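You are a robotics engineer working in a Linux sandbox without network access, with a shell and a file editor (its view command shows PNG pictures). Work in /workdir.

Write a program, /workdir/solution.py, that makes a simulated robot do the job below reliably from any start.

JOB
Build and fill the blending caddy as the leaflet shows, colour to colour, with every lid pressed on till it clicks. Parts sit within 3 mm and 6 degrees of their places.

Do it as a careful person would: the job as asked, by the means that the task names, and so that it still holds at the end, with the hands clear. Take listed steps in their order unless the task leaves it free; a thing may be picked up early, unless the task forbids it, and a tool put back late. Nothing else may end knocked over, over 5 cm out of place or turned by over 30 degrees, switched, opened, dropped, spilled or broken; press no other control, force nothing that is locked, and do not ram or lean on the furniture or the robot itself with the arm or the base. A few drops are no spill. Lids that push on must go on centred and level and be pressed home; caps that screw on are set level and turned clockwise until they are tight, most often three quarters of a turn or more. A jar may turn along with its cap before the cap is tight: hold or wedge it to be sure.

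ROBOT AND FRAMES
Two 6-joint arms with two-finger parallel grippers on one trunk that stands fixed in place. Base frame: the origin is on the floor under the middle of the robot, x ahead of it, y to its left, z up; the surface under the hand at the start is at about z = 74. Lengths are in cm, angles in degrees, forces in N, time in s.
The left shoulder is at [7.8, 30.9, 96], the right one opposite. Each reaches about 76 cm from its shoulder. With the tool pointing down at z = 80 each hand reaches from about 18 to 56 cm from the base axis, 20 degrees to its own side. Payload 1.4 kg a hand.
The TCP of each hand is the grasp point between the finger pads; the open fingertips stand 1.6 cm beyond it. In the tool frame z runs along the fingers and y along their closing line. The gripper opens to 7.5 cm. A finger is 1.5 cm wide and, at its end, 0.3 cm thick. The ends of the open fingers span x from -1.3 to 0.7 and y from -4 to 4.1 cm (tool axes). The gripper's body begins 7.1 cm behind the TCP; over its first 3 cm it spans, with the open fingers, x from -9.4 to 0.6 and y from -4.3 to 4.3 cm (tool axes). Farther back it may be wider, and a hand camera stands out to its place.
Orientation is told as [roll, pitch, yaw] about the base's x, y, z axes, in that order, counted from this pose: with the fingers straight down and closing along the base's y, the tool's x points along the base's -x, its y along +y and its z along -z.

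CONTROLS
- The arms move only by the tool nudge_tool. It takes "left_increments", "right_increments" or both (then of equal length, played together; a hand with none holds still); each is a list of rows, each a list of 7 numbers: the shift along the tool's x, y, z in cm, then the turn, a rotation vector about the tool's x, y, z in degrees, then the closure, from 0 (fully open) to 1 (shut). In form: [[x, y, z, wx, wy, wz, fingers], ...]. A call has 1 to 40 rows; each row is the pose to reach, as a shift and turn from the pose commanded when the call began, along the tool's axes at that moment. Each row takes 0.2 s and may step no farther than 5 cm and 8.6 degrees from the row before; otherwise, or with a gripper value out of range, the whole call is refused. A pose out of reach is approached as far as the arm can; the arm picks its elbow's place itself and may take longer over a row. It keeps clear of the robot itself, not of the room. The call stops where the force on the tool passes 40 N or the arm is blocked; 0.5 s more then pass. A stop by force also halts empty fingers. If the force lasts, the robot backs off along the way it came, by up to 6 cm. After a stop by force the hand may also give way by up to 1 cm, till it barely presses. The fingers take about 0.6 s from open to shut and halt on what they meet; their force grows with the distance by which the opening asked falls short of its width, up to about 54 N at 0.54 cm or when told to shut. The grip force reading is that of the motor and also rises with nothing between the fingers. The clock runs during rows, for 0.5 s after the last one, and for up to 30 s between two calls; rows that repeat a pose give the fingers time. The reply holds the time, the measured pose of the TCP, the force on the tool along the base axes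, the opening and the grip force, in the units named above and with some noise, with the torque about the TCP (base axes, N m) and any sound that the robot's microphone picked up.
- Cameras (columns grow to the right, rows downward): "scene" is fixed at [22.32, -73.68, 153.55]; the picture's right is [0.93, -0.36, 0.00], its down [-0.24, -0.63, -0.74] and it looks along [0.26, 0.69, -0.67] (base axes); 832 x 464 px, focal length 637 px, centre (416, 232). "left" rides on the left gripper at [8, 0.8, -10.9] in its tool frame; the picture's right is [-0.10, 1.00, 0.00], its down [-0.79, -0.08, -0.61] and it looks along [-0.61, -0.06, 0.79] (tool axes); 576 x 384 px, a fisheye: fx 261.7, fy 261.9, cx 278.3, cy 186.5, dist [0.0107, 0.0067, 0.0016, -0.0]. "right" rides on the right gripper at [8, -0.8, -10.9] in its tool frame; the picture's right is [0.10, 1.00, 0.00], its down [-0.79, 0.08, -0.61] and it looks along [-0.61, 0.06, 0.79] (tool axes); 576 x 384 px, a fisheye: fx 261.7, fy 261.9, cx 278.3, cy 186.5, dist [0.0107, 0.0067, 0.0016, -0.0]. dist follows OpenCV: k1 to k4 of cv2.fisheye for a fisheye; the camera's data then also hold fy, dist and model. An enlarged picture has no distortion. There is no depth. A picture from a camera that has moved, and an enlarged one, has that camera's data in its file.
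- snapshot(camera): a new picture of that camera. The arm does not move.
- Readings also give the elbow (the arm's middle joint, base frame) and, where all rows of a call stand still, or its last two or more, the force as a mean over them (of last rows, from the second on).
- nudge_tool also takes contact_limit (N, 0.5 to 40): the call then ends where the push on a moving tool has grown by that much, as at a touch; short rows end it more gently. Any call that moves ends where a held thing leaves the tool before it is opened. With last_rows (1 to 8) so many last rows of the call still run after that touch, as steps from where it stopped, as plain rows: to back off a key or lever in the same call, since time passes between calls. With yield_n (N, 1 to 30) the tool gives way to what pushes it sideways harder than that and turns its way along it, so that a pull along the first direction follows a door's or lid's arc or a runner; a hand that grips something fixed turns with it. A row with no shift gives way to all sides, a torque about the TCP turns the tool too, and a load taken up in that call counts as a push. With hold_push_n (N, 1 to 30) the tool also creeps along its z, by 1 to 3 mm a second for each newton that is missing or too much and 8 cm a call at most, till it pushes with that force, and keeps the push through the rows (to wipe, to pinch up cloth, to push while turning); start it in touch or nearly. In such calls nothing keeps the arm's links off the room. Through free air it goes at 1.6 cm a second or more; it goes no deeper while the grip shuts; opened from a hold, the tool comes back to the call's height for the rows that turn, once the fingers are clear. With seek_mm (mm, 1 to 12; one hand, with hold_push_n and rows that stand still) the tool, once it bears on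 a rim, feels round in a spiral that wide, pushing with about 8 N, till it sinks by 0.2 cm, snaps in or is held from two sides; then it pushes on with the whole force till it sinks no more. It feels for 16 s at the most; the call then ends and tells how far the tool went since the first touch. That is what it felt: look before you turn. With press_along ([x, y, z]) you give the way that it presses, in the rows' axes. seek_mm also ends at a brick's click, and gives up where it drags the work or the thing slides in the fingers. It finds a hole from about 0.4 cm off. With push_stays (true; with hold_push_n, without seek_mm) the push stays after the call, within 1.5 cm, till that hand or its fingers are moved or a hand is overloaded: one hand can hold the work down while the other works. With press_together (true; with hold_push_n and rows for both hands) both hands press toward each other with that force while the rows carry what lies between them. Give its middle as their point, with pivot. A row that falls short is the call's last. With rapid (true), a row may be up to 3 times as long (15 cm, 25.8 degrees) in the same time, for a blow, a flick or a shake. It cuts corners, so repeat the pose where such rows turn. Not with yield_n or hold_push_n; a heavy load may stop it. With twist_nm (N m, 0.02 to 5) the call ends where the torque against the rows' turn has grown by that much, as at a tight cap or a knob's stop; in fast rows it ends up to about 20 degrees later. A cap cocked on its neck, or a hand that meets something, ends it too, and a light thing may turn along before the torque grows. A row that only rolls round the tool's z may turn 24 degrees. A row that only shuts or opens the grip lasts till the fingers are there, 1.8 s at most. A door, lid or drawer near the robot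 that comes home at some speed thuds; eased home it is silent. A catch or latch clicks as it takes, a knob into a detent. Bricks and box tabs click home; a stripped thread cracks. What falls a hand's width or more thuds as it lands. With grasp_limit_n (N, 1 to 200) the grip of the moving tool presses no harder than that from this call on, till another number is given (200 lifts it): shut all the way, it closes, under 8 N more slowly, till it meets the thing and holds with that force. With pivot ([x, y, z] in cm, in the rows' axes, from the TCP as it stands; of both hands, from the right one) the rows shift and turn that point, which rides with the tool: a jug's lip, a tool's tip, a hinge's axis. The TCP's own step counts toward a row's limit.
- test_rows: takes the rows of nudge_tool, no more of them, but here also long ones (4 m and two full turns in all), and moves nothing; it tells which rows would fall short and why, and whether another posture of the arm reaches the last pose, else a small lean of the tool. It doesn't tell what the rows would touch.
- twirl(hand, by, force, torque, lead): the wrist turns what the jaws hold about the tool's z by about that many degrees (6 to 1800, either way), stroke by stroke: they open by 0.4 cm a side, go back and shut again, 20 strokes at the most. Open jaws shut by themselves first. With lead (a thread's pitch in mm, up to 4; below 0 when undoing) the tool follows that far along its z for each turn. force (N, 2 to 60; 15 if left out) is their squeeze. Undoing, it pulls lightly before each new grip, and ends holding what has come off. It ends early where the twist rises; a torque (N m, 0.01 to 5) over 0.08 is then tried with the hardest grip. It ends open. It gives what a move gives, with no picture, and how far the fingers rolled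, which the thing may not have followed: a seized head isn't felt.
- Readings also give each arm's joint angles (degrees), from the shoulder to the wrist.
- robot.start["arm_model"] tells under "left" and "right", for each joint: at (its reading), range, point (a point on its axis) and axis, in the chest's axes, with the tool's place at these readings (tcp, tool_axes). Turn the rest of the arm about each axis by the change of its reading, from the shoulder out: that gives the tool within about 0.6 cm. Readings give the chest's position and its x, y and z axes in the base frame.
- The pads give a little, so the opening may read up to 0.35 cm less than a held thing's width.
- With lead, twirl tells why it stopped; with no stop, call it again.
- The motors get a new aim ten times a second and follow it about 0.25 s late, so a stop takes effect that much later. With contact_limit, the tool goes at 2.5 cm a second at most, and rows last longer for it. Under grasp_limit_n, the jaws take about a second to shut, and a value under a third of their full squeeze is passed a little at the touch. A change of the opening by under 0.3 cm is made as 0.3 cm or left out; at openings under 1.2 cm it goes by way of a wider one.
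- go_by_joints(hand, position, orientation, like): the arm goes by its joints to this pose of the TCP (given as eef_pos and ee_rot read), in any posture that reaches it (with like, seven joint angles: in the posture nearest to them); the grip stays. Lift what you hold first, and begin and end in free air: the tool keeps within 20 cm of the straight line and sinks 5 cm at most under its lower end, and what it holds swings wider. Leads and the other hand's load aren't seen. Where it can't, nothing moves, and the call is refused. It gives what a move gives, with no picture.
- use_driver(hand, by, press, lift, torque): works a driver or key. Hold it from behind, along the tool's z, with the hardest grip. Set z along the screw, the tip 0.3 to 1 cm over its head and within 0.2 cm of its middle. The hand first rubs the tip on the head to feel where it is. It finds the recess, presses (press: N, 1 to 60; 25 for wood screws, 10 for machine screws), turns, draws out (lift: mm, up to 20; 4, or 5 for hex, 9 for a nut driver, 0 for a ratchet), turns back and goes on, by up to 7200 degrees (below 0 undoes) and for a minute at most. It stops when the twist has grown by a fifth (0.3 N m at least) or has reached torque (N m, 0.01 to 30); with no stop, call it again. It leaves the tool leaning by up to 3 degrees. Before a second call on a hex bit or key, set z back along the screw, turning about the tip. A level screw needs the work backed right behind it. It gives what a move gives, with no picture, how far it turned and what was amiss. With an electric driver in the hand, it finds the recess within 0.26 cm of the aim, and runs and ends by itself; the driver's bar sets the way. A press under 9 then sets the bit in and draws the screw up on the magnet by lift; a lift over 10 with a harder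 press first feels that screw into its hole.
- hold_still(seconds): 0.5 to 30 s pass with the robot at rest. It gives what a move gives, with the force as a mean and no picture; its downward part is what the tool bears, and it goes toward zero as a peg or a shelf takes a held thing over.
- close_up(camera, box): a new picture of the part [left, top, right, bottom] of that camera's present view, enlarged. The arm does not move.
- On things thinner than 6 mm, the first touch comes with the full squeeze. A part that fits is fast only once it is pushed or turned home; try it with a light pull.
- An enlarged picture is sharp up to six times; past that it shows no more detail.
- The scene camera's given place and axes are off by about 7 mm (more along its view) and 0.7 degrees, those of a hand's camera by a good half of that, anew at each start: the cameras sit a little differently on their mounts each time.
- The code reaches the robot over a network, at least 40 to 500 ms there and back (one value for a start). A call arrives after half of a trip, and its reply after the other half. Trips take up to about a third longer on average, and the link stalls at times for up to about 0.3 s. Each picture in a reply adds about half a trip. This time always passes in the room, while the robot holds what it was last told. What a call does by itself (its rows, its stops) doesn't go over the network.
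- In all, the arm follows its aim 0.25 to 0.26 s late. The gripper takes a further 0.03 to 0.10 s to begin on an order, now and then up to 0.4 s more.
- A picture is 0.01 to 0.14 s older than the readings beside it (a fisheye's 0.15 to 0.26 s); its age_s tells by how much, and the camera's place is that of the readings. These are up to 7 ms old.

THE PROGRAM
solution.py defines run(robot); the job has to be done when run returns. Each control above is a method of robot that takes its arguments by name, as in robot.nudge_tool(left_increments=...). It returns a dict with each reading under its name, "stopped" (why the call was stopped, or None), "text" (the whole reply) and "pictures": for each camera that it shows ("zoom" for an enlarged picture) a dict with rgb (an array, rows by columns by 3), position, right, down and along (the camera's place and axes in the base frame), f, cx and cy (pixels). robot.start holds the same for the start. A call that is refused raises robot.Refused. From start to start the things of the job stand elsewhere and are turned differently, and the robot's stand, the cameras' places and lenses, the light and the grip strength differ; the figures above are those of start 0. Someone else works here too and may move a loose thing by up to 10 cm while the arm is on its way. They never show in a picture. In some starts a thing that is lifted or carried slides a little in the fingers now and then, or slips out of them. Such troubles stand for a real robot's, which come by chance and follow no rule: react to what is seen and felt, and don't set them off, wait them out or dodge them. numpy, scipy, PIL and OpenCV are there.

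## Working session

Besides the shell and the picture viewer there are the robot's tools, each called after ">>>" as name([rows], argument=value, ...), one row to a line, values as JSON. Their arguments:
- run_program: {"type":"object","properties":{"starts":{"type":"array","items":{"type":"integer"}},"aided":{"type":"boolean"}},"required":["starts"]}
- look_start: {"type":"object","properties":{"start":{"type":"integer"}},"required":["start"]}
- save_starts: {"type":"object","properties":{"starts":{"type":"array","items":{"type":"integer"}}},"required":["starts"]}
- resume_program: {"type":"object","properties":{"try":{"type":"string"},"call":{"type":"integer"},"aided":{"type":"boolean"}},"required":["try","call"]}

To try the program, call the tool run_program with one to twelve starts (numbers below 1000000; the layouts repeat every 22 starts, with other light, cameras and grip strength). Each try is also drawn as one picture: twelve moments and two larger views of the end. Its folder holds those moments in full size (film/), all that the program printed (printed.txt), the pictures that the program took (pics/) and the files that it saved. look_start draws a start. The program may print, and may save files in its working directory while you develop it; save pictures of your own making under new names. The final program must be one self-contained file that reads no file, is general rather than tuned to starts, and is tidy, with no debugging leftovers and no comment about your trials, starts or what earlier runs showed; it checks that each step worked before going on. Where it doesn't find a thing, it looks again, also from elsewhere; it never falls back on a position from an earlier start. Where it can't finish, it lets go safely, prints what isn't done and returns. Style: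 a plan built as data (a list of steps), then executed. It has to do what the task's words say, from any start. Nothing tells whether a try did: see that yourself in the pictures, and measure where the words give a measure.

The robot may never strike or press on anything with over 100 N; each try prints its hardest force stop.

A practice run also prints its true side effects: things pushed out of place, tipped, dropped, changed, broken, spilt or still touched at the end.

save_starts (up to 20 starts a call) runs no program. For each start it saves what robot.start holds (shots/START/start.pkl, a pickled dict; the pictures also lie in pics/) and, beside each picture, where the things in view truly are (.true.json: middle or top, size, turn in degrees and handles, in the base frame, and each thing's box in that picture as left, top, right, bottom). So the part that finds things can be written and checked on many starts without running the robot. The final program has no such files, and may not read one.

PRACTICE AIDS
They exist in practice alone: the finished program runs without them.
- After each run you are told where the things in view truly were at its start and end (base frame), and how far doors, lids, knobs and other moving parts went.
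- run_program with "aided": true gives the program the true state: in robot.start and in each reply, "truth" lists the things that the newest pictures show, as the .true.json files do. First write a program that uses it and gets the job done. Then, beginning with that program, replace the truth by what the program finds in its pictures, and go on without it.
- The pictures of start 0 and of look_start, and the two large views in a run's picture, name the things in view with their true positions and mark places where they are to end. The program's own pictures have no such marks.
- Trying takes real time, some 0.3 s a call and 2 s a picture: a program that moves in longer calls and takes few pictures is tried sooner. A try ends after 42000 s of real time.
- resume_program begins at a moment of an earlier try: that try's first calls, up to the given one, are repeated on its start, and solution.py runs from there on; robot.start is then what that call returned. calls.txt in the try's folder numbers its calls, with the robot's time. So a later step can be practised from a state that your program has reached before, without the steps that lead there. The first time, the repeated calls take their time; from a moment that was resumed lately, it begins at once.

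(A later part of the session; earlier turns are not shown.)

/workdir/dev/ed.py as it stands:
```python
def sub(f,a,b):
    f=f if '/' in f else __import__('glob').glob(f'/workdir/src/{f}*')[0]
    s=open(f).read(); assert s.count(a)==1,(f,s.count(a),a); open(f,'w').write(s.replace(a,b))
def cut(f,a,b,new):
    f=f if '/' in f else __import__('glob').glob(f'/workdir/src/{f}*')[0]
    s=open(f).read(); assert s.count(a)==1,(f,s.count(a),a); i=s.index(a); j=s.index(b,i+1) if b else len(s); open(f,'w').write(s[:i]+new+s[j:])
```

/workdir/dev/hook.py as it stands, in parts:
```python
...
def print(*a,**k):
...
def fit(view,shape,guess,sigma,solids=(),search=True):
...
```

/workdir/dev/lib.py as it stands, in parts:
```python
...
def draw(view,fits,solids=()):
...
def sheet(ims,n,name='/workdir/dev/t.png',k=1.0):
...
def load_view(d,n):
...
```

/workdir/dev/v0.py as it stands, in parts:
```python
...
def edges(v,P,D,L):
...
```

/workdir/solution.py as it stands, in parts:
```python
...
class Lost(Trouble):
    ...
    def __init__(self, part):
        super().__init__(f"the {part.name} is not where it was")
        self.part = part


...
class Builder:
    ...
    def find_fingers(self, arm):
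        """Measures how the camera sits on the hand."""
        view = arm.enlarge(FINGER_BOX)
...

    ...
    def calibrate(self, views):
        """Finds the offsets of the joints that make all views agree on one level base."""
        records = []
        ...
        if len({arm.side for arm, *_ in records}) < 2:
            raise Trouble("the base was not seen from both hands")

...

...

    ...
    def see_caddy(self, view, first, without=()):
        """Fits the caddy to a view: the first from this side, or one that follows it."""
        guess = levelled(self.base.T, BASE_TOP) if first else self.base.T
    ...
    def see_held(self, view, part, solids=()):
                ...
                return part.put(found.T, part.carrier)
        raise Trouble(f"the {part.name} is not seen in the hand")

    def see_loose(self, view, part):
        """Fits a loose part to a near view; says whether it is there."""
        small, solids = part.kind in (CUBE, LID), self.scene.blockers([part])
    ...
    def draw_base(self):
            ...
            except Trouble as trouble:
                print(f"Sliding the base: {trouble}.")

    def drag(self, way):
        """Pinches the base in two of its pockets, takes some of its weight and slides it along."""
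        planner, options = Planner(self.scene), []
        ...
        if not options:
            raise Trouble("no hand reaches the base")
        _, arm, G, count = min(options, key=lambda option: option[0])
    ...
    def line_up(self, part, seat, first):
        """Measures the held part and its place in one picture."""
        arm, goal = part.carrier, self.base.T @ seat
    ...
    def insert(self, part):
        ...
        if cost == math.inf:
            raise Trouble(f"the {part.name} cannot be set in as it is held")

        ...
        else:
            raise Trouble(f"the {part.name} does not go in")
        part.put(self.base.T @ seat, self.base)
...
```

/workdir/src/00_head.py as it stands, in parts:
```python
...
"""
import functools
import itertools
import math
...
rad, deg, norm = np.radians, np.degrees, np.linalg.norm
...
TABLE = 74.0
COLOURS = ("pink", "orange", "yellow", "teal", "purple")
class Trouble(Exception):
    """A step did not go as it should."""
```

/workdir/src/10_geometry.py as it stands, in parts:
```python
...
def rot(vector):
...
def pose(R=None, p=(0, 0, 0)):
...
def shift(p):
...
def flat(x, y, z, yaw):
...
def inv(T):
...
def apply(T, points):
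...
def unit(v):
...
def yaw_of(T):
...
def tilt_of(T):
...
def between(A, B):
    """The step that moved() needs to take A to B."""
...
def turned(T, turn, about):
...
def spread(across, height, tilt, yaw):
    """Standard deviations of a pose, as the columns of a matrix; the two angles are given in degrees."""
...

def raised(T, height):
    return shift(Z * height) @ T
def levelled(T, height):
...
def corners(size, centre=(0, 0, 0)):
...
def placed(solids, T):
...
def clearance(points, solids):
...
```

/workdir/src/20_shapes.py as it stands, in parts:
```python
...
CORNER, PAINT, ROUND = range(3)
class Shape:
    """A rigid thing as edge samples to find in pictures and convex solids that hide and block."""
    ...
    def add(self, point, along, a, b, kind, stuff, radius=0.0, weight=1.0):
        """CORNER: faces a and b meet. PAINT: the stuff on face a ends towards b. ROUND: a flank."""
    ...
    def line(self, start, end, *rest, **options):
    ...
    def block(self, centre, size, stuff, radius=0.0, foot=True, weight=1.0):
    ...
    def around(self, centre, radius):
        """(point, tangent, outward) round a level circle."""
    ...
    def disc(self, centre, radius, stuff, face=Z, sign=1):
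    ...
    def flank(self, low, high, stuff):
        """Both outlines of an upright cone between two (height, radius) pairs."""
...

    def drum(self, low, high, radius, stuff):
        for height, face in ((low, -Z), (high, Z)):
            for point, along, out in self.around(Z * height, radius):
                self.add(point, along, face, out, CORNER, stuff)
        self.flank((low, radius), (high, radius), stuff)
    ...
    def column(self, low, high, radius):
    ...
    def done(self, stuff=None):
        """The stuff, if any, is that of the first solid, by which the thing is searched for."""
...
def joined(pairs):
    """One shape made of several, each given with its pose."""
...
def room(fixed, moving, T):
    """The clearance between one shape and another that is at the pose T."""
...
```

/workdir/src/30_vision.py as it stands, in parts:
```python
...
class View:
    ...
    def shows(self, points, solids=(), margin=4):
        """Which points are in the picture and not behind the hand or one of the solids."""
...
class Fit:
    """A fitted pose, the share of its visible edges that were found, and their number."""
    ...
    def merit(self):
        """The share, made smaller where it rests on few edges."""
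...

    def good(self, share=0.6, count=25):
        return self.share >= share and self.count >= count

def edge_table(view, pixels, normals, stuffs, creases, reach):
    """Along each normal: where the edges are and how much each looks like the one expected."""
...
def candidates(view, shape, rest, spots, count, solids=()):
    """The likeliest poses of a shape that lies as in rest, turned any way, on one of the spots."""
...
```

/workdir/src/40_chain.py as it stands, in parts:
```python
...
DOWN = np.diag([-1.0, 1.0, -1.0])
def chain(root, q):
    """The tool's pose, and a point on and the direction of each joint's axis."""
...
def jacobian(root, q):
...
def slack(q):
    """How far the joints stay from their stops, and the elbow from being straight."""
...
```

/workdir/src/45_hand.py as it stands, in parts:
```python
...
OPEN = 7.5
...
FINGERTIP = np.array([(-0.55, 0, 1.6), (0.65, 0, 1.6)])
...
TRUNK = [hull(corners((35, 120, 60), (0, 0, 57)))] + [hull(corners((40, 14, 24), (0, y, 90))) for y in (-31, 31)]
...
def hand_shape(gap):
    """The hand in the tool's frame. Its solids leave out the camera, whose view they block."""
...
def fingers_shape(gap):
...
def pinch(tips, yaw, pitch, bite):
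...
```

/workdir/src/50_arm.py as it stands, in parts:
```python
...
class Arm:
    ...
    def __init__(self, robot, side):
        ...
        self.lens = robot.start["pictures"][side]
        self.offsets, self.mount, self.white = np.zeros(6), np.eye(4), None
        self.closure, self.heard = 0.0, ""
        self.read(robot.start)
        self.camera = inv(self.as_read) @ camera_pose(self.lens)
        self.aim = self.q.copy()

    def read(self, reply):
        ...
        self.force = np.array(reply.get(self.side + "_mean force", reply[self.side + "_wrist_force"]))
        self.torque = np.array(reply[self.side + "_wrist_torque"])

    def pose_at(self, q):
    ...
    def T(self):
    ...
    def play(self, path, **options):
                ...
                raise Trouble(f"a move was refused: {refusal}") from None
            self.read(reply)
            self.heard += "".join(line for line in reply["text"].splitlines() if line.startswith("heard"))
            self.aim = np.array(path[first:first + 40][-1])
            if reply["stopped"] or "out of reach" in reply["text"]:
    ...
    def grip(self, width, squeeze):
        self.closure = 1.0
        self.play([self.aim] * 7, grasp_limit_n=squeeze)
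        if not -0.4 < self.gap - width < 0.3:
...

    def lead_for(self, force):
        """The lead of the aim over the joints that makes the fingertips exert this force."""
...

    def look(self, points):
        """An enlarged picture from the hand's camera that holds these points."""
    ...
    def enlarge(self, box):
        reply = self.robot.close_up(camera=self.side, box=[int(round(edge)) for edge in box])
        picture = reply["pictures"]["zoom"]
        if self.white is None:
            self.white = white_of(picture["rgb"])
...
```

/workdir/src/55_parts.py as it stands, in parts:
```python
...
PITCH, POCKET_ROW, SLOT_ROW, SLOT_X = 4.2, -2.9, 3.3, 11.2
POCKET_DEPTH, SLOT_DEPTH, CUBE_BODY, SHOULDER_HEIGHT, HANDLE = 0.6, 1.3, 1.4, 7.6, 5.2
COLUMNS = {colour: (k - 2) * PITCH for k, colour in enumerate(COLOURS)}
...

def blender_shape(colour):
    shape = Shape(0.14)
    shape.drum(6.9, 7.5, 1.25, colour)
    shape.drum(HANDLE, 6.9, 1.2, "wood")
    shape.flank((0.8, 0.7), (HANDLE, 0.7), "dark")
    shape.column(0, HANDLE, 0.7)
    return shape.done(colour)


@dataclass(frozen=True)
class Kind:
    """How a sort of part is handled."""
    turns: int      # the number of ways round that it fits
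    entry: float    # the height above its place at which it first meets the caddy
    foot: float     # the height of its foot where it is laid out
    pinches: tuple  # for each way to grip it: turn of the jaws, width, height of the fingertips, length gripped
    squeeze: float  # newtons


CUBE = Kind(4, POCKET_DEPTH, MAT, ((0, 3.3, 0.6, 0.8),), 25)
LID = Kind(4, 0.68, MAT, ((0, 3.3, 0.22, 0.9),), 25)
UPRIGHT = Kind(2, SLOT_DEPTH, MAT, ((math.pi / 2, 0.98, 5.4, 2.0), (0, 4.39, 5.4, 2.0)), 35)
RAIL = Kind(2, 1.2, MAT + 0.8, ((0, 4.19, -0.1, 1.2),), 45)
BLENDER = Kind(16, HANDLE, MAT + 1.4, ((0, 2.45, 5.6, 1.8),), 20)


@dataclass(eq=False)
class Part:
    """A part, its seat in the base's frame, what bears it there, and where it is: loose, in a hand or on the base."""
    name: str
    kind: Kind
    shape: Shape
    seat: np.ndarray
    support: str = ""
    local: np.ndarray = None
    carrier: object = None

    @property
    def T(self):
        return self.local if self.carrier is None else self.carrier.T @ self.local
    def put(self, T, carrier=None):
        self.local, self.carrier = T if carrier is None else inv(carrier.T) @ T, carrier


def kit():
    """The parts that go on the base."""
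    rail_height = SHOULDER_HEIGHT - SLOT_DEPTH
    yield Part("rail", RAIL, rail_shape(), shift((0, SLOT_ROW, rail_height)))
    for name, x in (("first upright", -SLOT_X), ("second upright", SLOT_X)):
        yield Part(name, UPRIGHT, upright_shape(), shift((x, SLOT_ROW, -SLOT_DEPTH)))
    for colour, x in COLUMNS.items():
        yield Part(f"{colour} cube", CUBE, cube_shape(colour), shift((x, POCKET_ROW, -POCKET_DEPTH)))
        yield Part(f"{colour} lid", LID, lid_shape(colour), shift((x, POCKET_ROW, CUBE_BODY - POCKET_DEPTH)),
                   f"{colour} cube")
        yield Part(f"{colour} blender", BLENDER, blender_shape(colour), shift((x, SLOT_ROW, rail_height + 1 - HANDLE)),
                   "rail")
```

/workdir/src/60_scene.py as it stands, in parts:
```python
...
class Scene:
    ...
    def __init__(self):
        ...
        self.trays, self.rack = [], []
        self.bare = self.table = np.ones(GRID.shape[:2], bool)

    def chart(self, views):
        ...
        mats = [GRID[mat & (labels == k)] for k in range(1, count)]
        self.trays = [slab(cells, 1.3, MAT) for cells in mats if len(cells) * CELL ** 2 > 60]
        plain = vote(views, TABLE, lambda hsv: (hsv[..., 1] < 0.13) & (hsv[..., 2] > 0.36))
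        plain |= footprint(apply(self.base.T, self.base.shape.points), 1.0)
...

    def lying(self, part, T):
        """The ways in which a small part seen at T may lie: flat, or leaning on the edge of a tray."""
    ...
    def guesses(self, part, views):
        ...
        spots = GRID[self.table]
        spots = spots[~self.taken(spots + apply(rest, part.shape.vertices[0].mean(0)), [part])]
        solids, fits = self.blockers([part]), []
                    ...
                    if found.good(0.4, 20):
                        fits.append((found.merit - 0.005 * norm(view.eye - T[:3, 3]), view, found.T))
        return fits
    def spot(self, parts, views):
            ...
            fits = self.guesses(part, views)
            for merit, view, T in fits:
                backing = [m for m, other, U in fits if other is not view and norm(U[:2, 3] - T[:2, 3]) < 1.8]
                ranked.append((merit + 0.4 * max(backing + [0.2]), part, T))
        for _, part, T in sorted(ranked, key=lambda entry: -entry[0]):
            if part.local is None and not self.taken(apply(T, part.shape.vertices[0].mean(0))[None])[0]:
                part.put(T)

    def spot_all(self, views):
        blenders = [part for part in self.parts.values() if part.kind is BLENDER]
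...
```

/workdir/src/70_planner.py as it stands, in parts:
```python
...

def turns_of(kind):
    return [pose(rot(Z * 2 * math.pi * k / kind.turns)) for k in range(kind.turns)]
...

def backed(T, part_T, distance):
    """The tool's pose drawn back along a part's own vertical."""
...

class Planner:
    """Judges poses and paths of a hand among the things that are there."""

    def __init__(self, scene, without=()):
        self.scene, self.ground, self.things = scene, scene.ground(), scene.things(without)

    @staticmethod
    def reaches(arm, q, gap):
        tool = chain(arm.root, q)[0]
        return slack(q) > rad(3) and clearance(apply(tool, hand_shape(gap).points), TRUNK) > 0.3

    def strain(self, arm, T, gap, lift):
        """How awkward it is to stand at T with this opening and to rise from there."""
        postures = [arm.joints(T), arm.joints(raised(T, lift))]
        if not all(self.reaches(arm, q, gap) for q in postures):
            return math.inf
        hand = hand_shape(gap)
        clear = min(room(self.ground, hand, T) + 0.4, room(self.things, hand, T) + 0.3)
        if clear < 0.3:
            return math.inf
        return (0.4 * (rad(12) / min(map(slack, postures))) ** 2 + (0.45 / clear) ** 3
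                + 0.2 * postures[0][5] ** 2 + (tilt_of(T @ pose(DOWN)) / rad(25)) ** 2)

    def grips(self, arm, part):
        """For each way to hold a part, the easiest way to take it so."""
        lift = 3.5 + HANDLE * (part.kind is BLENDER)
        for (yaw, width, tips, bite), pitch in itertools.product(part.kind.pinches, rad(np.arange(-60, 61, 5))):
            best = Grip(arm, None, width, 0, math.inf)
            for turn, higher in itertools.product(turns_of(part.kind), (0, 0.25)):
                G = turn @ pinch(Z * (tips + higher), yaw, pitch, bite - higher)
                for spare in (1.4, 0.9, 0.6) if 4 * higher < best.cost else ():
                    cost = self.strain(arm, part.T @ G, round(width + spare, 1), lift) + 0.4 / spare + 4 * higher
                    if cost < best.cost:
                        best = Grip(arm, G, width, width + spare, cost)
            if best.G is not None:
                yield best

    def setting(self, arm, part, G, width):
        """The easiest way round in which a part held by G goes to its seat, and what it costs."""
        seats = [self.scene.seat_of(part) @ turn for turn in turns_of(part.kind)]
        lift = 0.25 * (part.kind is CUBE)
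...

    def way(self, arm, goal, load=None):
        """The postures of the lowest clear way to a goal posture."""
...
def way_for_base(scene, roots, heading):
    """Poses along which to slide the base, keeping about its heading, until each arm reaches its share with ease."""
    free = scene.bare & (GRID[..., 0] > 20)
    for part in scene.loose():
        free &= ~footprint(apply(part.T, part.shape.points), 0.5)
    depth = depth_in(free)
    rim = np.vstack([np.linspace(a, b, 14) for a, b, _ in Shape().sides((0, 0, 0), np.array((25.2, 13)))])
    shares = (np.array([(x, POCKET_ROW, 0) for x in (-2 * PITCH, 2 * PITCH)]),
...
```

View /workdir/dev/t.png

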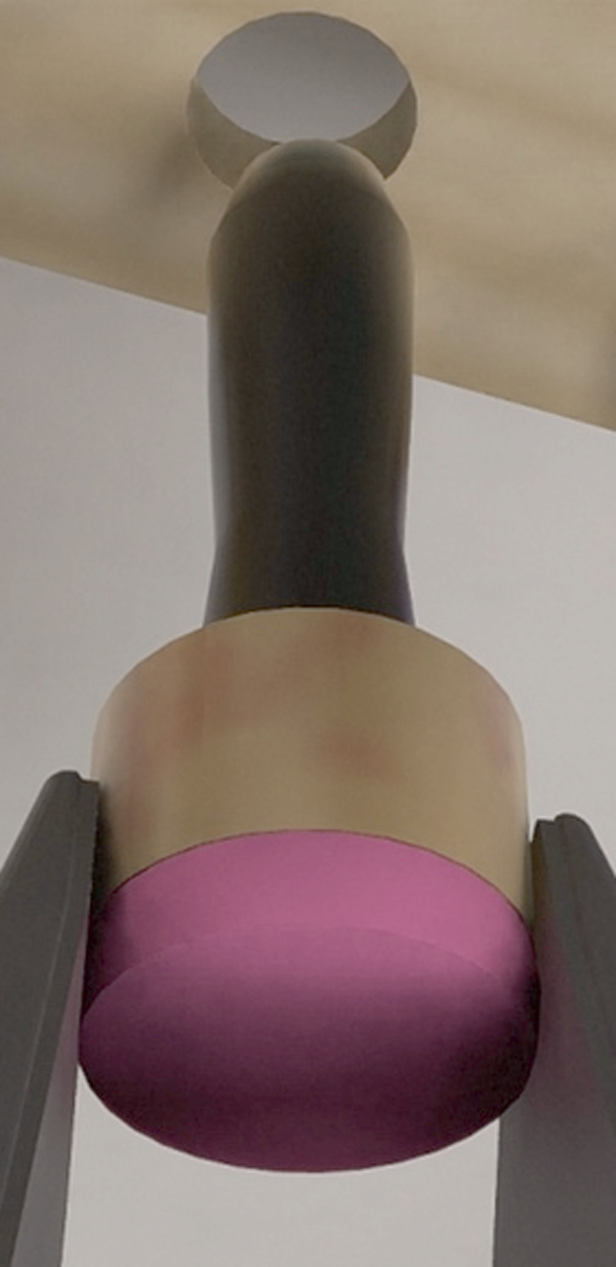

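```bash
cd /workdir/dev; cat > b2.py <<'EOF'
from lib import *
v=load_view('017_start9',38); r=v.rec; T0=r['tool']@r['state']['parts']['pink blender'][0]
v2=load_view('017_start9',37); T2=r0=v2.rec['state']['parts']['pink blender'][0]
def mk(h1,rc,rh=1.35,h0=5.2):
    s=Shape(0.14); s.disc((0,0,h1),rc,'pink'); 
    s.rows=[]
    for p,a,o in s.around(Z*7.5,rc): s.add(p,a,Z,o,CORNER,'pink')
    for p,a,o in s.around(Z*h1,rc): s.add(p,a,o,-Z,PAINT,'pink')
    for p,a,o in s.around(Z*h0,rh): s.add(p,a,-Z,o,CORNER,'wood')
    s.flank((h1,rc),(7.5,rc),'pink'); s.flank((h0,rh),(h1,rh),'wood'); s.column(h1,7.5,rc); s.column(h0,h1,rh)
    return s.done('pink')
res=[]
for h1 in (6.6,6.65,6.7,6.75,6.8,6.9):
  for rc in (1.25,1.28,1.3,1.32,1.35):
   for h0 in (5.2,5.3):
    s=mk(h1,rc,1.35,h0); f=fit(v,s,T0,spread(.3,.3,1,.01)); g=fit(v2,s,T2,spread(.3,.3,1,.01)); res.append((f.share+g.share,h1,rc,h0,f.share,g.share,f,g,s))
res.sort(key=lambda e:-e[0])
for e in res[:8]: print(np.round(e[:6],2),between(T0,e[6].T))
e=res[0]; T=e[6].T
# handle profile from silhouettes
pts=np.array([(207,280),(208,400),(211,460),(214,500),(216,540),(204,622),(411,280),(411,400),(410,460),(407,520),(403,548),(413,622),(260,160),(232,195),(212,240),(365,160),(388,195),(407,240),(312,138)])/2.2+(150,0)-0.27
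for p in pts:
    d=unit(np.r_[(p-v.centre)/v.f,1]@v.T[:3,:3].T); o=apply(inv(T),v.eye); d=d@T[:3,:3]
    t=-(o[:2]@d[:2])/(d[:2]@d[:2]); x=o+t*d; print(p.round(0),'z %.2f r %.3f'%(x[2],norm(x[:2])), 'elev %.0f'%deg(np.arcsin(-d[2])))
sheet([draw(v,[(e[8],e[6])]),draw(v2,[(e[8],e[7])])],2)
EOF
python b2.py
```

```text
[1.79 6.9  1.3  5.3  0.93 0.85] [ 0.327 -0.076 -0.322 -0.013  0.003 -0.   ]
[1.75 6.9  1.32 5.3  0.91 0.84] [ 0.35  -0.027 -0.357 -0.004  0.005 -0.   ]
[1.72 6.9  1.35 5.3  0.93 0.79] [ 0.3   -0.001 -0.398  0.001  0.021  0.   ]
[1.69 6.9  1.28 5.3  0.89 0.81] [ 0.368 -0.04  -0.303 -0.006 -0.006 -0.   ]
[1.62 6.9  1.35 5.2  0.91 0.71] [ 0.612 -0.09  -0.542 -0.013  0.008 -0.   ]
[1.55 6.8  1.28 5.3  0.84 0.71] [ 0.212  0.002 -0.284  0.     0.016  0.   ]
[1.5  6.75 1.25 5.2  0.8  0.7 ] [ 0.401 -0.027 -0.371 -0.003  0.015 -0.   ]
[1.5  6.8  1.32 5.2  0.89 0.61] [ 0.431 -0.041 -0.473 -0.005  0.027 -0.   ]
[244. 127.] z 0.89 r 0.759 elev 51
[244. 182.] z 2.11 r 0.717 elev 48
[246. 209.] z 2.69 r 0.680 elev 47
[247. 227.] z 3.07 r 0.650 elev 46
[248. 245.] z 3.43 r 0.627 elev 45
[242. 282.] z 4.17 r 0.684 elev 43
[337. 127.] z 0.88 r 0.696 elev 51
[337. 182.] z 2.10 r 0.679 elev 48
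[336. 209.] z 2.68 r 0.664 elev 47
[335. 236.] z 3.24 r 0.636 elev 46
[333. 249.] z 3.50 r 0.607 elev 45
[337. 282.] z 4.16 r 0.663 elev 43
[268.  72.] z -0.48 r 0.404 elev 53
[255.  88.] z -0.06 r 0.603 elev 52
[246. 109.] z 0.45 r 0.735 elev 51
[316.  72.] z -0.49 r 0.375 elev 53
[326.  88.] z -0.07 r 0.541 elev 52
[335. 109.] z 0.44 r 0.673 elev 51
[292.  62.] z -0.76 r 0.020 elev 53
```

View /workdir/dev/t.png

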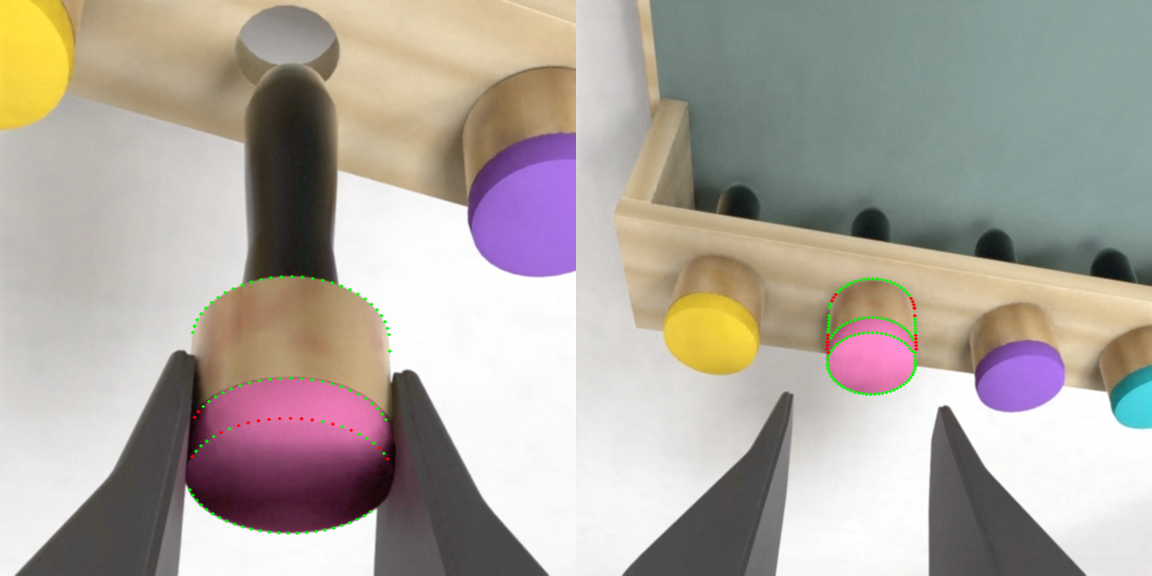

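```bash
cd /workdir/dev; sed -i 's/for h1 in (6.6,6.65,6.7,6.75,6.8,6.9):/for h1,rh in itertools.product((6.85,6.9,6.95,7.0),(1.3,1.325,1.35)):/; s/for rc in (1.25,1.28,1.3,1.32,1.35):/for rc in (1.25,1.28,1.3,1.32):/; s/for h0 in (5.2,5.3):/for h0 in (5.3,5.4,5.5,5.6):/; s/s=mk(h1,rc,1.35,h0)/s=mk(h1,rc,rh,h0)/; s/f.share,g.share,f,g,s))/f.share,g.share,f,g,s,rh))/; s/print(np.round(e\[:6\],2),between(T0,e\[6\].T))/print(np.round(e[:6],2),e[9],between(T0,e[6].T),e[7].T[:3,3])/; s/res\[:8\]/res[:14]/' b2.py; python b2.py
```

```text
[1.79 6.9  1.3  5.3  0.93 0.85] 1.35 [ 0.327 -0.076 -0.322 -0.013  0.003 -0.   ] [ 53.983 -44.798  76.002]
[1.78 6.9  1.3  5.3  0.93 0.85] 1.325 [ 0.18  -0.085 -0.264 -0.014  0.012 -0.   ] [ 53.975 -44.827  76.007]
[1.77 6.9  1.28 5.3  0.94 0.83] 1.3 [ 0.071 -0.077 -0.179 -0.013  0.01  -0.   ] [ 53.87  -44.805  76.14 ]
[1.75 6.95 1.32 5.3  0.91 0.84] 1.325 [ 0.298 -0.078 -0.309 -0.013  0.    -0.   ] [ 53.985 -44.793  75.975]
[1.75 6.9  1.32 5.3  0.91 0.84] 1.35 [ 0.35  -0.027 -0.357 -0.004  0.005 -0.   ] [ 54.074 -44.836  75.881]
[1.75 6.9  1.28 5.3  0.93 0.81] 1.325 [ 0.228 -0.078 -0.241 -0.013  0.001 -0.   ] [ 53.956 -44.792  76.071]
[1.73 6.9  1.3  5.3  0.91 0.82] 1.3 [ 0.099 -0.008 -0.217 -0.002  0.012 -0.   ] [ 53.901 -44.817  76.052]
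[1.72 6.95 1.3  5.3  0.88 0.84] 1.325 [ 0.317 -0.041 -0.281 -0.006 -0.007 -0.   ] [ 53.986 -44.834  76.012]
[1.72 6.9  1.25 5.4  0.91 0.81] 1.3 [-0.153 -0.024 -0.005 -0.006  0.003  0.   ] [ 53.642 -44.753  76.372]
[1.72 6.85 1.28 5.3  0.93 0.79] 1.325 [ 0.148 -0.036 -0.231 -0.006  0.012  0.   ] [ 53.928 -44.798  76.066]
[1.72 6.9  1.32 5.3  0.91 0.8 ] 1.325 [ 0.196 -0.017 -0.297 -0.002  0.015 -0.   ] [ 53.984 -44.821  75.937]
[1.71 6.95 1.3  5.3  0.87 0.83] 1.3 [ 0.205 -0.077 -0.229 -0.013 -0.003 -0.   ] [ 53.906 -44.784  76.084]
[1.71 6.95 1.25 5.4  0.89 0.81] 1.3 [-0.071 -0.071 -0.013 -0.013 -0.009  0.   ] [ 53.659 -44.769  76.373]
[1.7  6.85 1.3  5.3  0.91 0.78] 1.35 [ 0.257 -0.029 -0.319 -0.004  0.015 -0.   ] [ 54.037 -44.807  75.952]
[244. 127.] z 0.89 r 0.759 elev 51
[244. 182.] z 2.11 r 0.717 elev 48
[246. 209.] z 2.69 r 0.680 elev 47
[247. 227.] z 3.07 r 0.650 elev 46
[248. 245.] z 3.43 r 0.627 elev 45
[242. 282.] z 4.17 r 0.684 elev 43
[337. 127.] z 0.88 r 0.696 elev 51
[337. 182.] z 2.10 r 0.679 elev 48
[336. 209.] z 2.68 r 0.664 elev 47
[335. 236.] z 3.24 r 0.636 elev 46
[333. 249.] z 3.50 r 0.607 elev 45
[337. 282.] z 4.16 r 0.663 elev 43
[268.  72.] z -0.48 r 0.404 elev 53
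[255.  88.] z -0.06 r 0.603 elev 52
[246. 109.] z 0.45 r 0.735 elev 51
[316.  72.] z -0.49 r 0.375 elev 53
[326.  88.] z -0.07 r 0.541 elev 52
[335. 109.] z 0.44 r 0.673 elev 51
[292.  62.] z -0.76 r 0.020 elev 53
```

```bash
cd /workdir/dev; python - <<'EOF'
import re
s=open('b2.py').read()
s=s.replace("itertools.product((6.85,6.9,6.95,7.0),(1.3,1.325,1.35))","[(6.9,1.3)]").replace("(1.25,1.28,1.3,1.32)","(1.25,1.26,1.27)").replace("(5.3,5.4,5.5,5.6)","(5.35,5.4)")
open('b2.py','w').write(s)
EOF
python b2.py
```

```text
[1.75 6.9  1.27 5.35 0.92 0.82] 1.3 [-0.039 -0.027 -0.098 -0.005  0.007 -0.   ] [ 53.768 -44.794  76.231]
[1.72 6.9  1.25 5.4  0.91 0.81] 1.3 [-0.153 -0.024 -0.005 -0.006  0.003  0.   ] [ 53.642 -44.753  76.372]
[1.71 6.9  1.26 5.4  0.9  0.81] 1.3 [-0.165 -0.023 -0.022 -0.005  0.009  0.   ] [ 53.662 -44.767  76.326]
[1.69 6.9  1.26 5.35 0.91 0.78] 1.3 [-0.022 -0.018 -0.084 -0.004  0.002  0.   ] [ 53.747 -44.76   76.257]
[1.69 6.9  1.25 5.35 0.91 0.78] 1.3 [-0.009 -0.05  -0.074 -0.009 -0.002  0.   ] [ 53.735 -44.771  76.297]
[1.68 6.9  1.27 5.4  0.88 0.8 ] 1.3 [-0.158 -0.043 -0.041 -0.008  0.011 -0.   ] [ 53.721 -44.789  76.257]
[244. 127.] z 1.12 r 0.768 elev 50
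[244. 182.] z 2.30 r 0.719 elev 48
[246. 209.] z 2.86 r 0.679 elev 47
[247. 227.] z 3.22 r 0.647 elev 46
[248. 245.] z 3.57 r 0.622 elev 45
[242. 282.] z 4.28 r 0.672 elev 43
[337. 127.] z 1.07 r 0.643 elev 50
[337. 182.] z 2.26 r 0.636 elev 48
[336. 209.] z 2.83 r 0.626 elev 47
[335. 236.] z 3.37 r 0.603 elev 45
[333. 249.] z 3.61 r 0.577 elev 45
[337. 282.] z 4.25 r 0.636 elev 43
[268.  72.] z -0.21 r 0.434 elev 53
[255.  88.] z 0.20 r 0.623 elev 52
[246. 109.] z 0.70 r 0.748 elev 51
[316.  72.] z -0.24 r 0.321 elev 53
[326.  88.] z 0.16 r 0.486 elev 52
[335. 109.] z 0.65 r 0.618 elev 51
[292.  62.] z -0.49 r 0.064 elev 53
```

```bash
cd /workdir/runs/017_start9; ls | grep -v "^v0"; ls film | head -20; ls pics | head -5; head -5 calls.txt; cat printed.txt | head; cat log.txt | head -40; nproc; free -g; df -h /workdir | tail -1
```

```text
calls.txt
film
film.png
log.txt
pics
printed.txt
solution.py
00_0s.png
01_19s.png
02_37s.png
03_81s.png
04_98s.png
05_117s.png
06_138s.png
07_162s.png
08_192s.png
09_224s.png
10_268s.png
11_314s.png
000_left.json
000_left.png
000_right.json
000_right.png
000_scene.json
1 2.5 s nudge_tool
2 5.0 s nudge_tool
3 7.0 s nudge_tool
4 7.2 s close_up
5 9.9 s nudge_tool
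Stopped: the pink blender is not seen in the hand. Not done: hang the pink blender in the rail; hang the purple blender in the rail
drag  t=41 real=95
    v17 caddy 0.95/458 [-0.1 0.5 -0.2|-0.4 -0.2 -0.0]
    v18 caddy 0.96/462 [2.2 1.1 0.4|-0.4 -0.1 1.0]
pick first upright t=109 real=158
   grip right pitch 15 width 4.39 open 5.8 cost 1.1 at [ 49.55 -32.28  74.74] tilt 1
    v19 loose 0.94/157 [-4.6 5.0 0.0|1.0 0.7 -1.0]
    v20 held 0.95/151 [2.8 -0.0 -0.9|-0.7 0.5 0.2]
insert first upright t=133 real=182
    v21 held 0.95/149 [0.9 1.4 -0.5|-0.1 -0.2 0.2]
    v21 caddy 0.98/80 [0.1 3.5 0.7|0.5 -0.2 0.1]
   line [0.9 -0.2 32.6|-0.0 0.2 0.6]  TRUE [ 2.08 -0.14 33.  ] yaw 1 tilt 0
    v22 held 0.94/147 [-0.1 0.0 0.0|-0.0 0.0 -0.2]
    v22 caddy 0.98/57 [0.7 -0.4 0.1|0.1 -0.0 -0.1]
   line [0.4 -0.9 17.9|0.1 -0.0 0.0]  TRUE [ 1.05 -1.11 18.  ] yaw 0 tilt 0
      . 4 [50.08 -3.86 83.27] lead [-0.  -0.   0.4 -0.4  0.4 -0.1] F [-1.6 -1.2 -0. ] gap 4.32
      . 4 [50.07 -3.9  83.13] lead [-0.1 -0.1  0.7 -0.7  0.3 -0.1] F [-1.6 -1.2  0.5] gap 4.32
      . 4 [50.13 -3.92 82.49] lead [-0.1  0.  -0.6  0.6  0.2 -0.2] F [ 3.5  2.4 -0.4] gap 4.32
      . 4 [50.18 -3.89 82.64] lead [-0.1  0.   0.4 -0.3  0.1 -0.3] F [-2.6 -1.6 -0.6] gap 4.32
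      . 4 [50.12 -3.93 82.05] lead [-0.   0.  -0.1  0.3  0.1 -0.3] F [2.2 1.3 0.1] gap 4.32
      . 4 [50.05 -3.91 81.99] lead [-0.   0.3 -0.4  0.3  0.1 -0.4] F [2.9 1.5 3.7] gap 4.32
      . 4 [50.1  -3.92 81.92] lead [-0.   0.5 -0.5  0.3  0.1 -0.4] F [-1.4 -0.6  2.8] gap 4.32
      . 4 [50.1  -3.93 81.91] lead [ 0.   0.6 -0.3 -0.1  0.1 -0.4] F [0.8 0.3 4.9] gap 4.32
      . 4 [50.04 -3.88 81.86] lead [-0.   0.8 -0.3 -0.3  0.1 -0.4] F [1.  0.3 7.9] gap 4.32
    v23 held 0.93/110 [-0.1 -0.0 -0.1|0.1 -0.2 0.1]
    v23 caddy 0.99/43 [-0.9 0.4 -0.6|0.1 0.1 0.1]
   line [-0.3 0.4 0.2|0.1 0.2 -0.1]  TRUE [ 1.12  0.89 -0.  ] yaw 0 tilt 0
    v24 caddy 1.00/170 [0.8 -0.1 2.3|0.3 -0.1 0.0]
   inspect 0.98/127 [0.3 -0.3 -0.2|-0.2 0.3 -0.3]  TRUE [ 0.12  0.93 -0.  ] yaw 0 tilt 0
pick second upright t=167 real=231
   grip right pitch 5 width 0.98 open 2.4 cost 0.6 at [ 44.72 -43.18  75.02] tilt 1
    v25 loose 0.95/150 [1.2 -0.5 -1.8|-0.7 -0.6 0.2]
    v26 held 0.98/99 [1.9 -0.2 -0.0|0.4 1.0 0.2]
insert second upright t=192 real=260
    v27 held 0.94/101 [-1.8 -0.8 -0.6|-0.1 -0.3 -0.1]
    v27 caddy 0.94/139 [-0.9 0.4 -1.4|0.5 0.8 0.3]
   line [-0.6 -1.0 33.9|0.6 0.7 -0.6]  TRUE [ 0.19 -0.9  34.  ] yaw -1 tilt 1
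    v28 held 0.94/103 [0.3 -0.2 -0.0|0.1 0.0 -0.0]
    v28 caddy 0.98/129 [1.5 -1.7 0.1|0.1 0.1 -0.2]
   line [1.4 -1.6 16.9|-0.1 0.2 0.2]  TRUE [ 2.19 -0.97 17.  ] yaw 0 tilt 1
      . 4 [27.42 -4.47 83.33] lead [-0.2  0.2 -0.3 -0.2 -0.4 -0. ] F [ 0.8  1.4 -0.2] gap 0.94
2
               total        used        free      shared  buff/cache   available
Mem:               3           0           3           0           0           3
Swap:              0           0           0
/dev/vda        252G  2.2G   79G   3% /
```

```bash
cd /workdir/dev; python - <<'EOF'
from ed import *
cut('55','def blender_shape','@dataclass(eq=False)','''def blender_shape(colour):
    shape = Shape(0.14)
    shape.drum(6.9, 7.5, 1.26, colour, (Z,))
    shape.drum(HANDLE, 6.9, 1.3, "wood", (-Z,))
    for point, along, out in shape.around(Z * 6.9, 1.26):
        shape.add(point, along, out, -Z, PAINT, colour)
    for point, along, out in shape.around(Z * 0.02, 0.36):
        shape.add(point, along, -Z, out, CORNER, "dark")
    for low, high in (((1.0, 0.7), (2.3, 0.68)), ((2.3, 0.68), (3.6, 0.6)), ((3.6, 0.6), (4.4, 0.66))):
        shape.flank(low, high, "dark")
    shape.column(0.6, HANDLE, 0.59)
    shape.column(0, 0.6, 0.36)
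    return shape.done(colour)


@dataclass(frozen=True)
class Kind:
    """How a sort of part is handled."""
    turns: int      # the number of ways round that it fits
    entry: float    # the height above its place at which it first meets the caddy
    foot: float     # the height of its foot where it is laid out
    pinches: tuple  # for each way to grip it: turn of the jaws, width, height of the fingertips, length gripped
    squeeze: float  # newtons
    rests: tuple    # for each way that it can lie on the table: its turn from upright, in degrees about x and y


CUBE = Kind(4, POCKET_DEPTH, MAT, ((0, 3.3, 0.6, 0.8),), 25, ((0, 0), (0, 90), (0, 180)))
LID = Kind(4, 0.68, MAT, ((0, 3.3, 0.22, 0.9),), 25, ((0, 0), (0, 90), (0, 180)))
UPRIGHT = Kind(2, SLOT_DEPTH, MAT, ((math.pi / 2, 0.98, 5.4, 2.0), (0, 4.39, 5.4, 2.0)), 35, ((0, 0), (0, 90), (90, 0)))
RAIL = Kind(2, 1.2, MAT + 0.8, ((0, 4.19, -0.1, 1.2),), 45, ((0, 0),))
BLENDER = Kind(16, HANDLE, MAT + 1.4, ((0, 2.6, 5.75, 1.6),), 20, ((0, 82), (0, 180)))


''')
sub('55','1.4, 7.6, 5.2','1.4, 7.6, 5.37')
sub('55','''    carrier: object = None
''','''    carrier: object = None
    last: np.ndarray = None  # where it was when it went missing
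    fast: bool = False       # it has been seen to sit in its place, and a lid has clicked
''')
sub('55','''inv(carrier.T) @ T, carrier
''','''inv(carrier.T) @ T, carrier

    def lose(self):
        self.last, self.fast = self.middle, False
        self.put(None)

    @property
    def middle(self):
        return apply(self.T, self.shape.vertices[0].mean(0))

    def rests(self):
        """Its poses in each way of lying, with its middle over the origin and its lowest point level with it."""
        turns = [pose(rot(rad((*angles, 0)))) @ shift(-self.shape.vertices[0].mean(0)) for angles in self.kind.rests]
        return [raised(T, -apply(T, self.shape.points)[:, 2].min()) for T in turns]
''')
sub('20','''    def drum(self, low, high, radius, stuff):
        for height, face in ((low, -Z), (high, Z)):
            for point, along, out in self.around(Z * height, radius):
''','''    def drum(self, low, high, radius, stuff, faces):
        for face in faces:
            for point, along, out in self.around(Z * (high if face is Z else low), radius):
''')
EOF
cat > b3.py <<'EOF'
from lib import *
v=load_view('017_start9',38); r=v.rec; T0=r['tool']@r['state']['parts']['pink blender'][0]
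v2=load_view('017_start9',37); T2=v2.rec['state']['parts']['pink blender'][0]
s=blender_shape('pink'); t=time.time()
f=fit(v,s,T0,in_jaws(r['tool'],T0,.15,2)); g=fit(v2,s,T2,spread(.3,.3,1,.01)); print(time.time()-t)
print(f.share,f.count,between(T0,f.T),g.share,g.count,g.T[:3,3])
sheet([draw(v,[(s,f)]),draw(v2,[(s,g)])],2)
EOF
python b3.py
```

```text
0.11719083786010742
0.9417823890273185 135.80502049773932 [-0.078 -0.087 -0.062 -0.015  0.005  0.   ] 0.614223256275524 106.01493403315544 [ 53.72  -44.827  76.296]
```

View /workdir/dev/t.png

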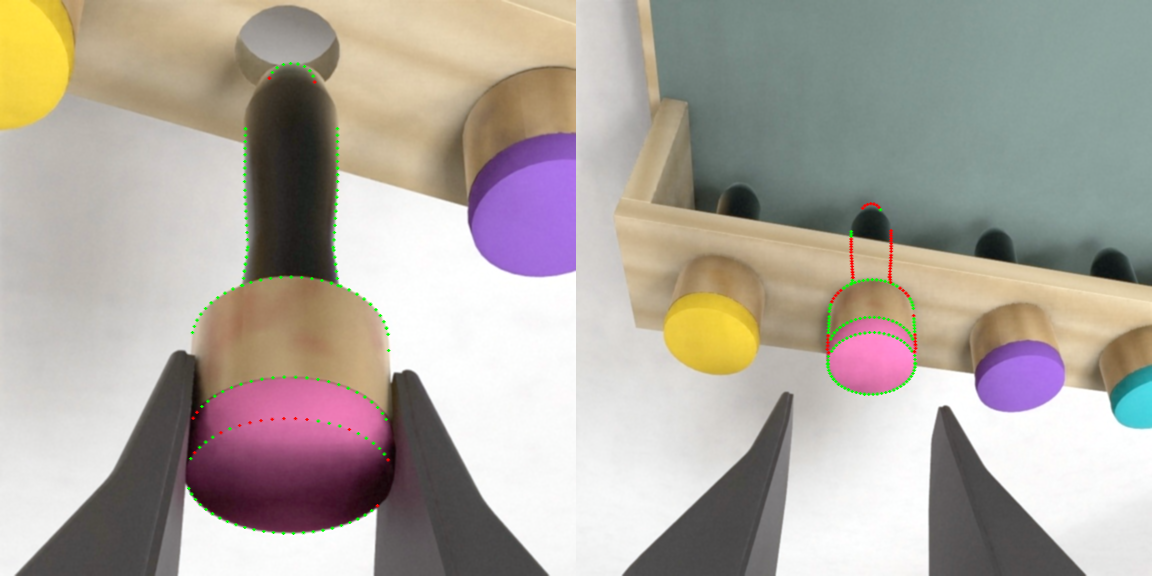

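```bash
cd /workdir/dev; python - <<'EOF'
from ed import *
sub('00','import functools\n','import contextlib\nimport functools\n')
sub('10','def raised(T, height):','''def hinged(axes, lever):
    """Unit steps of a pose along three axes and about them, where its origin is this far from their crossing."""
    return np.block([[axes, np.cross(axes.T, lever).T], [np.zeros((3, 3)), axes]])


def raised(T, height):''')
# arm
sub('50','self.closure, self.heard = 0.0, ""','self.closure, self.width, self.heard = 0.0, 0.0, ""')
sub('50','''        self.torque = np.array(reply[self.side + "_wrist_torque"])
''','''        self.heard += "".join(line for line in reply["text"].splitlines() if line.startswith("heard"))
''')
sub('50','''            self.heard += "".join(line for line in reply["text"].splitlines() if line.startswith("heard"))
            self.aim''','''            self.aim''')
sub('50','''        self.closure = 1.0
''','''        self.closure, self.width = 1.0, width
''')
cut('50','    def lead_for','    def look','''    def torques(self, q, force):
        """What the joints bear, in N m, while the fingertips exert this force."""
        lever = 1.6 * self.pose_at(q)[:3, 2]
        return jacobian(self.root, q).T @ np.r_[force, np.cross(lever, force)] / 100

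''')
sub('50','''        picture = reply["pictures"]["zoom"]
''','''        self.read(reply)
        picture = reply["pictures"]["zoom"]
''')
# parts
cut('55','    def lose(self):','    def rests','''    def lose(self):
        self.last, self.fast = self.middle, False
        self.put(None)

    @property
    def centre(self):
        return self.shape.vertices[0].mean(0)

    @property
    def middle(self):
        return apply(self.T, self.centre)

    def surroundings(self, margin):
        """The corners of a box that is larger than the part by a margin."""
        low, high = self.shape.points.min(0), self.shape.points.max(0)
        return apply(self.T, corners(high - low + 2 * margin * np.array((1, 1, 0.3)), (low + high) / 2))

''')
sub('55','shift(-self.shape.vertices[0].mean(0)) for angles','shift(-self.centre) for angles')
# scene
sub('60','''        self.bare = self.table = np.ones(GRID.shape[:2], bool)
''','''        self.bare = self.mats = self.table = np.ones(GRID.shape[:2], bool)
''')
sub('60','''        self.trays = [slab(cells, 1.3, MAT) for cells in mats if len(cells) * CELL ** 2 > 60]
''','''        self.trays, self.mats = [slab(cells, 1.3, MAT) for cells in mats if len(cells) * CELL ** 2 > 60], mat
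''')
sub('60','''    def lying(self, part, T):''','''    def vacant(self, cells, without=()):
        """For each cell of the map, how far it lies inside these cells and from the loose parts."""
        cells = cells & self.table & (GRID[..., 0] > 20)
        for part in self.loose(without):
            cells = cells & ~footprint(apply(part.T, part.shape.points), 0.5)
        return depth_in(cells)

    def clearings(self, part):
        """Spots near a part's seat where there is room to lay it down, each with the map of that room."""
        seat, spots = (self.base.T @ part.seat)[:3, 3], []
        beside = ~footprint(apply(self.base.T, self.base.shape.points), 0.5)
        for cells, height in ((self.bare, TABLE), (self.mats, MAT)):
            depth = self.vacant(cells & beside, [part])
            spots += [(spot + Z * height, depth) for spot in GRID[::8, ::8][depth[::8, ::8] > 3.2]]
        return sorted(spots, key=lambda entry: norm(entry[0] - seat))[:24]

    def lying(self, part, T):''')
sub('60','spots + apply(rest, part.shape.vertices[0].mean(0))','spots + apply(rest, part.centre)')
sub('60','self.taken(apply(T, part.shape.vertices[0].mean(0))[None])','self.taken(apply(T, part.centre)[None])')
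sub('60','''    def spot_all(self, views):''','''    def recognise(self, part, view, around, radius):
        """The best fit in a near view of a part that may lie in any way within a radius of a point."""
        solids, spots = self.blockers([part]), GRID[self.table & (norm(GRID[..., :2] - around[:2], axis=2) < radius)]
        below = joined([(self.ground(), np.eye(4)), (self.things([part]), np.eye(4))])

        def tried(T):
            middle = apply(T, part.centre)
            sigma = hinged(np.eye(3), T[:3, 3] - middle) @ spread(0.3, 1, 6, 4 if part.kind is RAIL else 9)
            sigma[:3, 2] = 1.2 * unit(middle - view.eye)
            found = fit(view, part.shape, T, sigma, solids)
            afloat = max(room(below, part.shape, found.T), TABLE - apply(found.T, part.shape.points)[:, 2].min())
            found.share *= np.clip(1.6 - afloat, 0, 1) * (1 if tilt_of(found.T) < 0.5 else 0.93)
            found.share *= not self.taken(apply(found.T, part.centre)[None], [part])[0] or part.kind is BLENDER
            return found

        fits = [Fit(np.eye(4))]
        for rest in [shift(Z * part.kind.foot)] + [raised(T, MAT) for T in part.rests() if tilt_of(T) > 0.5]:
            for T in candidates(view, part.shape, rest, spots, 2, solids):
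                yaws = range(0, 360, 180 if part.kind is UPRIGHT else 30) if 1 < tilt_of(T) < 2 else (0, 30, 60)
                yaws = yaws[:1] if part.kind is RAIL else yaws
                fits += [tried(turned(T, Z * rad(yaw), apply(T, part.centre))) for yaw in yaws]
            if max(fits, key=merit).good(0.88):
                break
        for _ in range(2):
            best = max(fits, key=merit)
            if best.good(0.3, 10) and not best.good(0.9):
                leans = [rot(Z * k * math.pi / 4) @ X * rad(8 if part.kind is RAIL else 20) for k in range(8)]
                fits += [tried(turned(best.T, lean, apply(best.T, part.centre))) for lean in leans]
        return max(fits, key=merit)

    def spot_all(self, views):''')
cut('30','    @property\n    def merit','    def good','')
sub('30','''def edge_table(''','''def merit(found):
    """A fit's share, made smaller where it rests on few edges."""
    return found.share * found.count / (found.count + 25 * found.share + 1e-9)


def edge_table(''')
sub('60','fits.append((found.merit - 0.005','fits.append((merit(found) - 0.005')
sub('60','''            for merit, view, T in fits:
                backing = [m for m, other, U in fits if other is not view and norm(U[:2, 3] - T[:2, 3]) < 1.8]
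                ranked.append((merit + 0.4''','''            for score, view, T in fits:
                backing = [s for s, other, U in fits if other is not view and norm(U[:2, 3] - T[:2, 3]) < 1.8]
                ranked.append((score + 0.4''')
# planner
cut('70','def backed(','    def way(self','''class Planner:
    """Judges poses and paths of a hand among the things that are there.

    Its margins grow with care; whim adds chance to its costs, so that a new try need not repeat a failed one.
    """

    def __init__(self, scene, without=(), care=1.0, whim=0.0):
        self.scene, self.ground, self.things = scene, scene.ground(), scene.things(without)
        self.care, self.whim = care, whim

    def reaches(self, arm, q, gap):
        return (slack(q) > rad(3) * self.care
                and clearance(apply(chain(arm.root, q)[0], hand_shape(gap).points), TRUNK) > 0.6 * self.care - 0.3)

    def strain(self, arm, T, gap, lift):
        """How awkward it is to stand at T with this opening and to rise from there."""
        gap, postures = round(gap, 1), [arm.joints(T), arm.joints(raised(T, lift))]
        if not all(self.reaches(arm, q, gap) for q in postures):
            return math.inf
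        hand = hand_shape(gap)
        clear = min(room(self.ground, hand, T) + 0.4, room(self.things, hand, T) + 0.3)
        if clear < 0.3 * self.care:
            return math.inf
        return (0.4 * (rad(12) / min(map(slack, postures))) ** 2 + (0.45 / clear) ** 3 + 0.2 * postures[0][5] ** 2
                + (tilt_of(T @ pose(DOWN)) / rad(25)) ** 2 + self.whim * CHANCE.random())

    def grips(self, arm, part):
        """The ways in which a hand can take a part as it lies."""
        for (yaw, width, tips, bite), turn in itertools.product(part.kind.pinches, turns_of(part.kind)):
            frame = part.T @ turn @ flat(0, 0, tips + bite / 2, yaw)
            across = frame[:3, 1].copy()
            if abs(across[2]) > 0.6:
                continue
            ahead = unit(np.cross(across, Z))
            frame[:3, :3] = np.c_[ahead, across, np.cross(ahead, across)]
            for pitch in rad(np.arange(-60, 61, 5)):
                best = Grip(arm, None, width, 0, math.inf)
                for higher, spare in itertools.product((0, 0.25, 0.35 * bite), (1.4, 0.9, 0.6)):
                    T, cost = frame @ pinch(Z * (higher - bite / 2), 0, pitch, bite - higher), 0.4 / spare + 4 * higher
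                    if slack(arm.joints(T)) < 0:
                        break
                    if cost + 0.3 < best.cost:
                        cost += self.strain(arm, T, width + spare, part.kind.entry + 2.5)
                        best = min(best, Grip(arm, inv(part.T) @ T, width, width + spare, cost), key=cost_of)
                if best.G is not None:
                    yield best

    def setting(self, arm, part, G, width):
        """The easiest way round in which a part held by G goes to its seat, in the base's frame."""
        options, lift = [], 0.25 * (part.kind is CUBE)
        for turn in turns_of(part.kind):
            seat = self.scene.seat_of(part) @ turn
            T = raised(self.scene.base.T @ seat, lift) @ G
            options.append(Place(seat, self.strain(arm, T, width + 0.5, part.kind.entry + 2)))
        return min(options, key=cost_of)

    def staging(self, arm, part, G, width):
        """The easiest pose, as nearly upright as may be, in which a part held by G is laid on the table."""
        best, seat = Place(None, math.inf), (self.scene.base.T @ part.seat)[:3, 3]
        for rest, turn in itertools.product(part.rests(), turns_of(part.kind)):
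            if tilt_of(rest @ turn @ G @ pose(DOWN)) > rad(65):
                continue
            for (spot, depth), yaw in itertools.product(self.clearings(part), range(0, 360, 30)):
                T = flat(*spot, rad(yaw)) @ rest @ turn
                cost, cells = 40 * tilt_of(rest) + 0.1 * norm(spot - seat), cell_of(apply(T, part.shape.points))
                if cost + 1 < best.cost and depth[cells[:, 0], cells[:, 1]].min() > 0.8:
                    best = min(best, Place(T, cost + self.strain(arm, raised(T @ G, 0.1), width + 0.6, 3)), key=cost_of)
        return best

    @functools.lru_cache(1)
    def clearings(self, part):
        return self.scene.clearings(part)

    def best_grip(self, arms, part):
        """The grip that takes a part to its seat most easily, or else to where it can be taken anew."""
        grips = sorted((grip for arm in arms for grip in self.grips(arm, part)), key=cost_of)
        for sequel in (self.setting, self.staging):
            best, least, known = None, math.inf, {}
            for grip in itertools.takewhile(lambda grip: grip.cost < least, grips):
                alike = (grip.arm.side, grip.width, *np.round(grip.G[2], 1))
                if alike not in known:
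                    known[alike] = sequel(grip.arm, part, grip.G, grip.width).cost
                if grip.cost + known[alike] < least:
                    best, least = grip, grip.cost + known[alike]
            if best:
                return best
        raise Trouble(f"there is no way to take the {part.name} to its place")

    def vantages(self, arms, point):
        """Postures in which a hand's camera looks down on a point, the easiest first and each from another side."""
        options, eyes = [], []
        for arm, yaw, pitch, height in itertools.product(arms, range(0, 360, 30), range(-45, 31, 15), (13, 18)):
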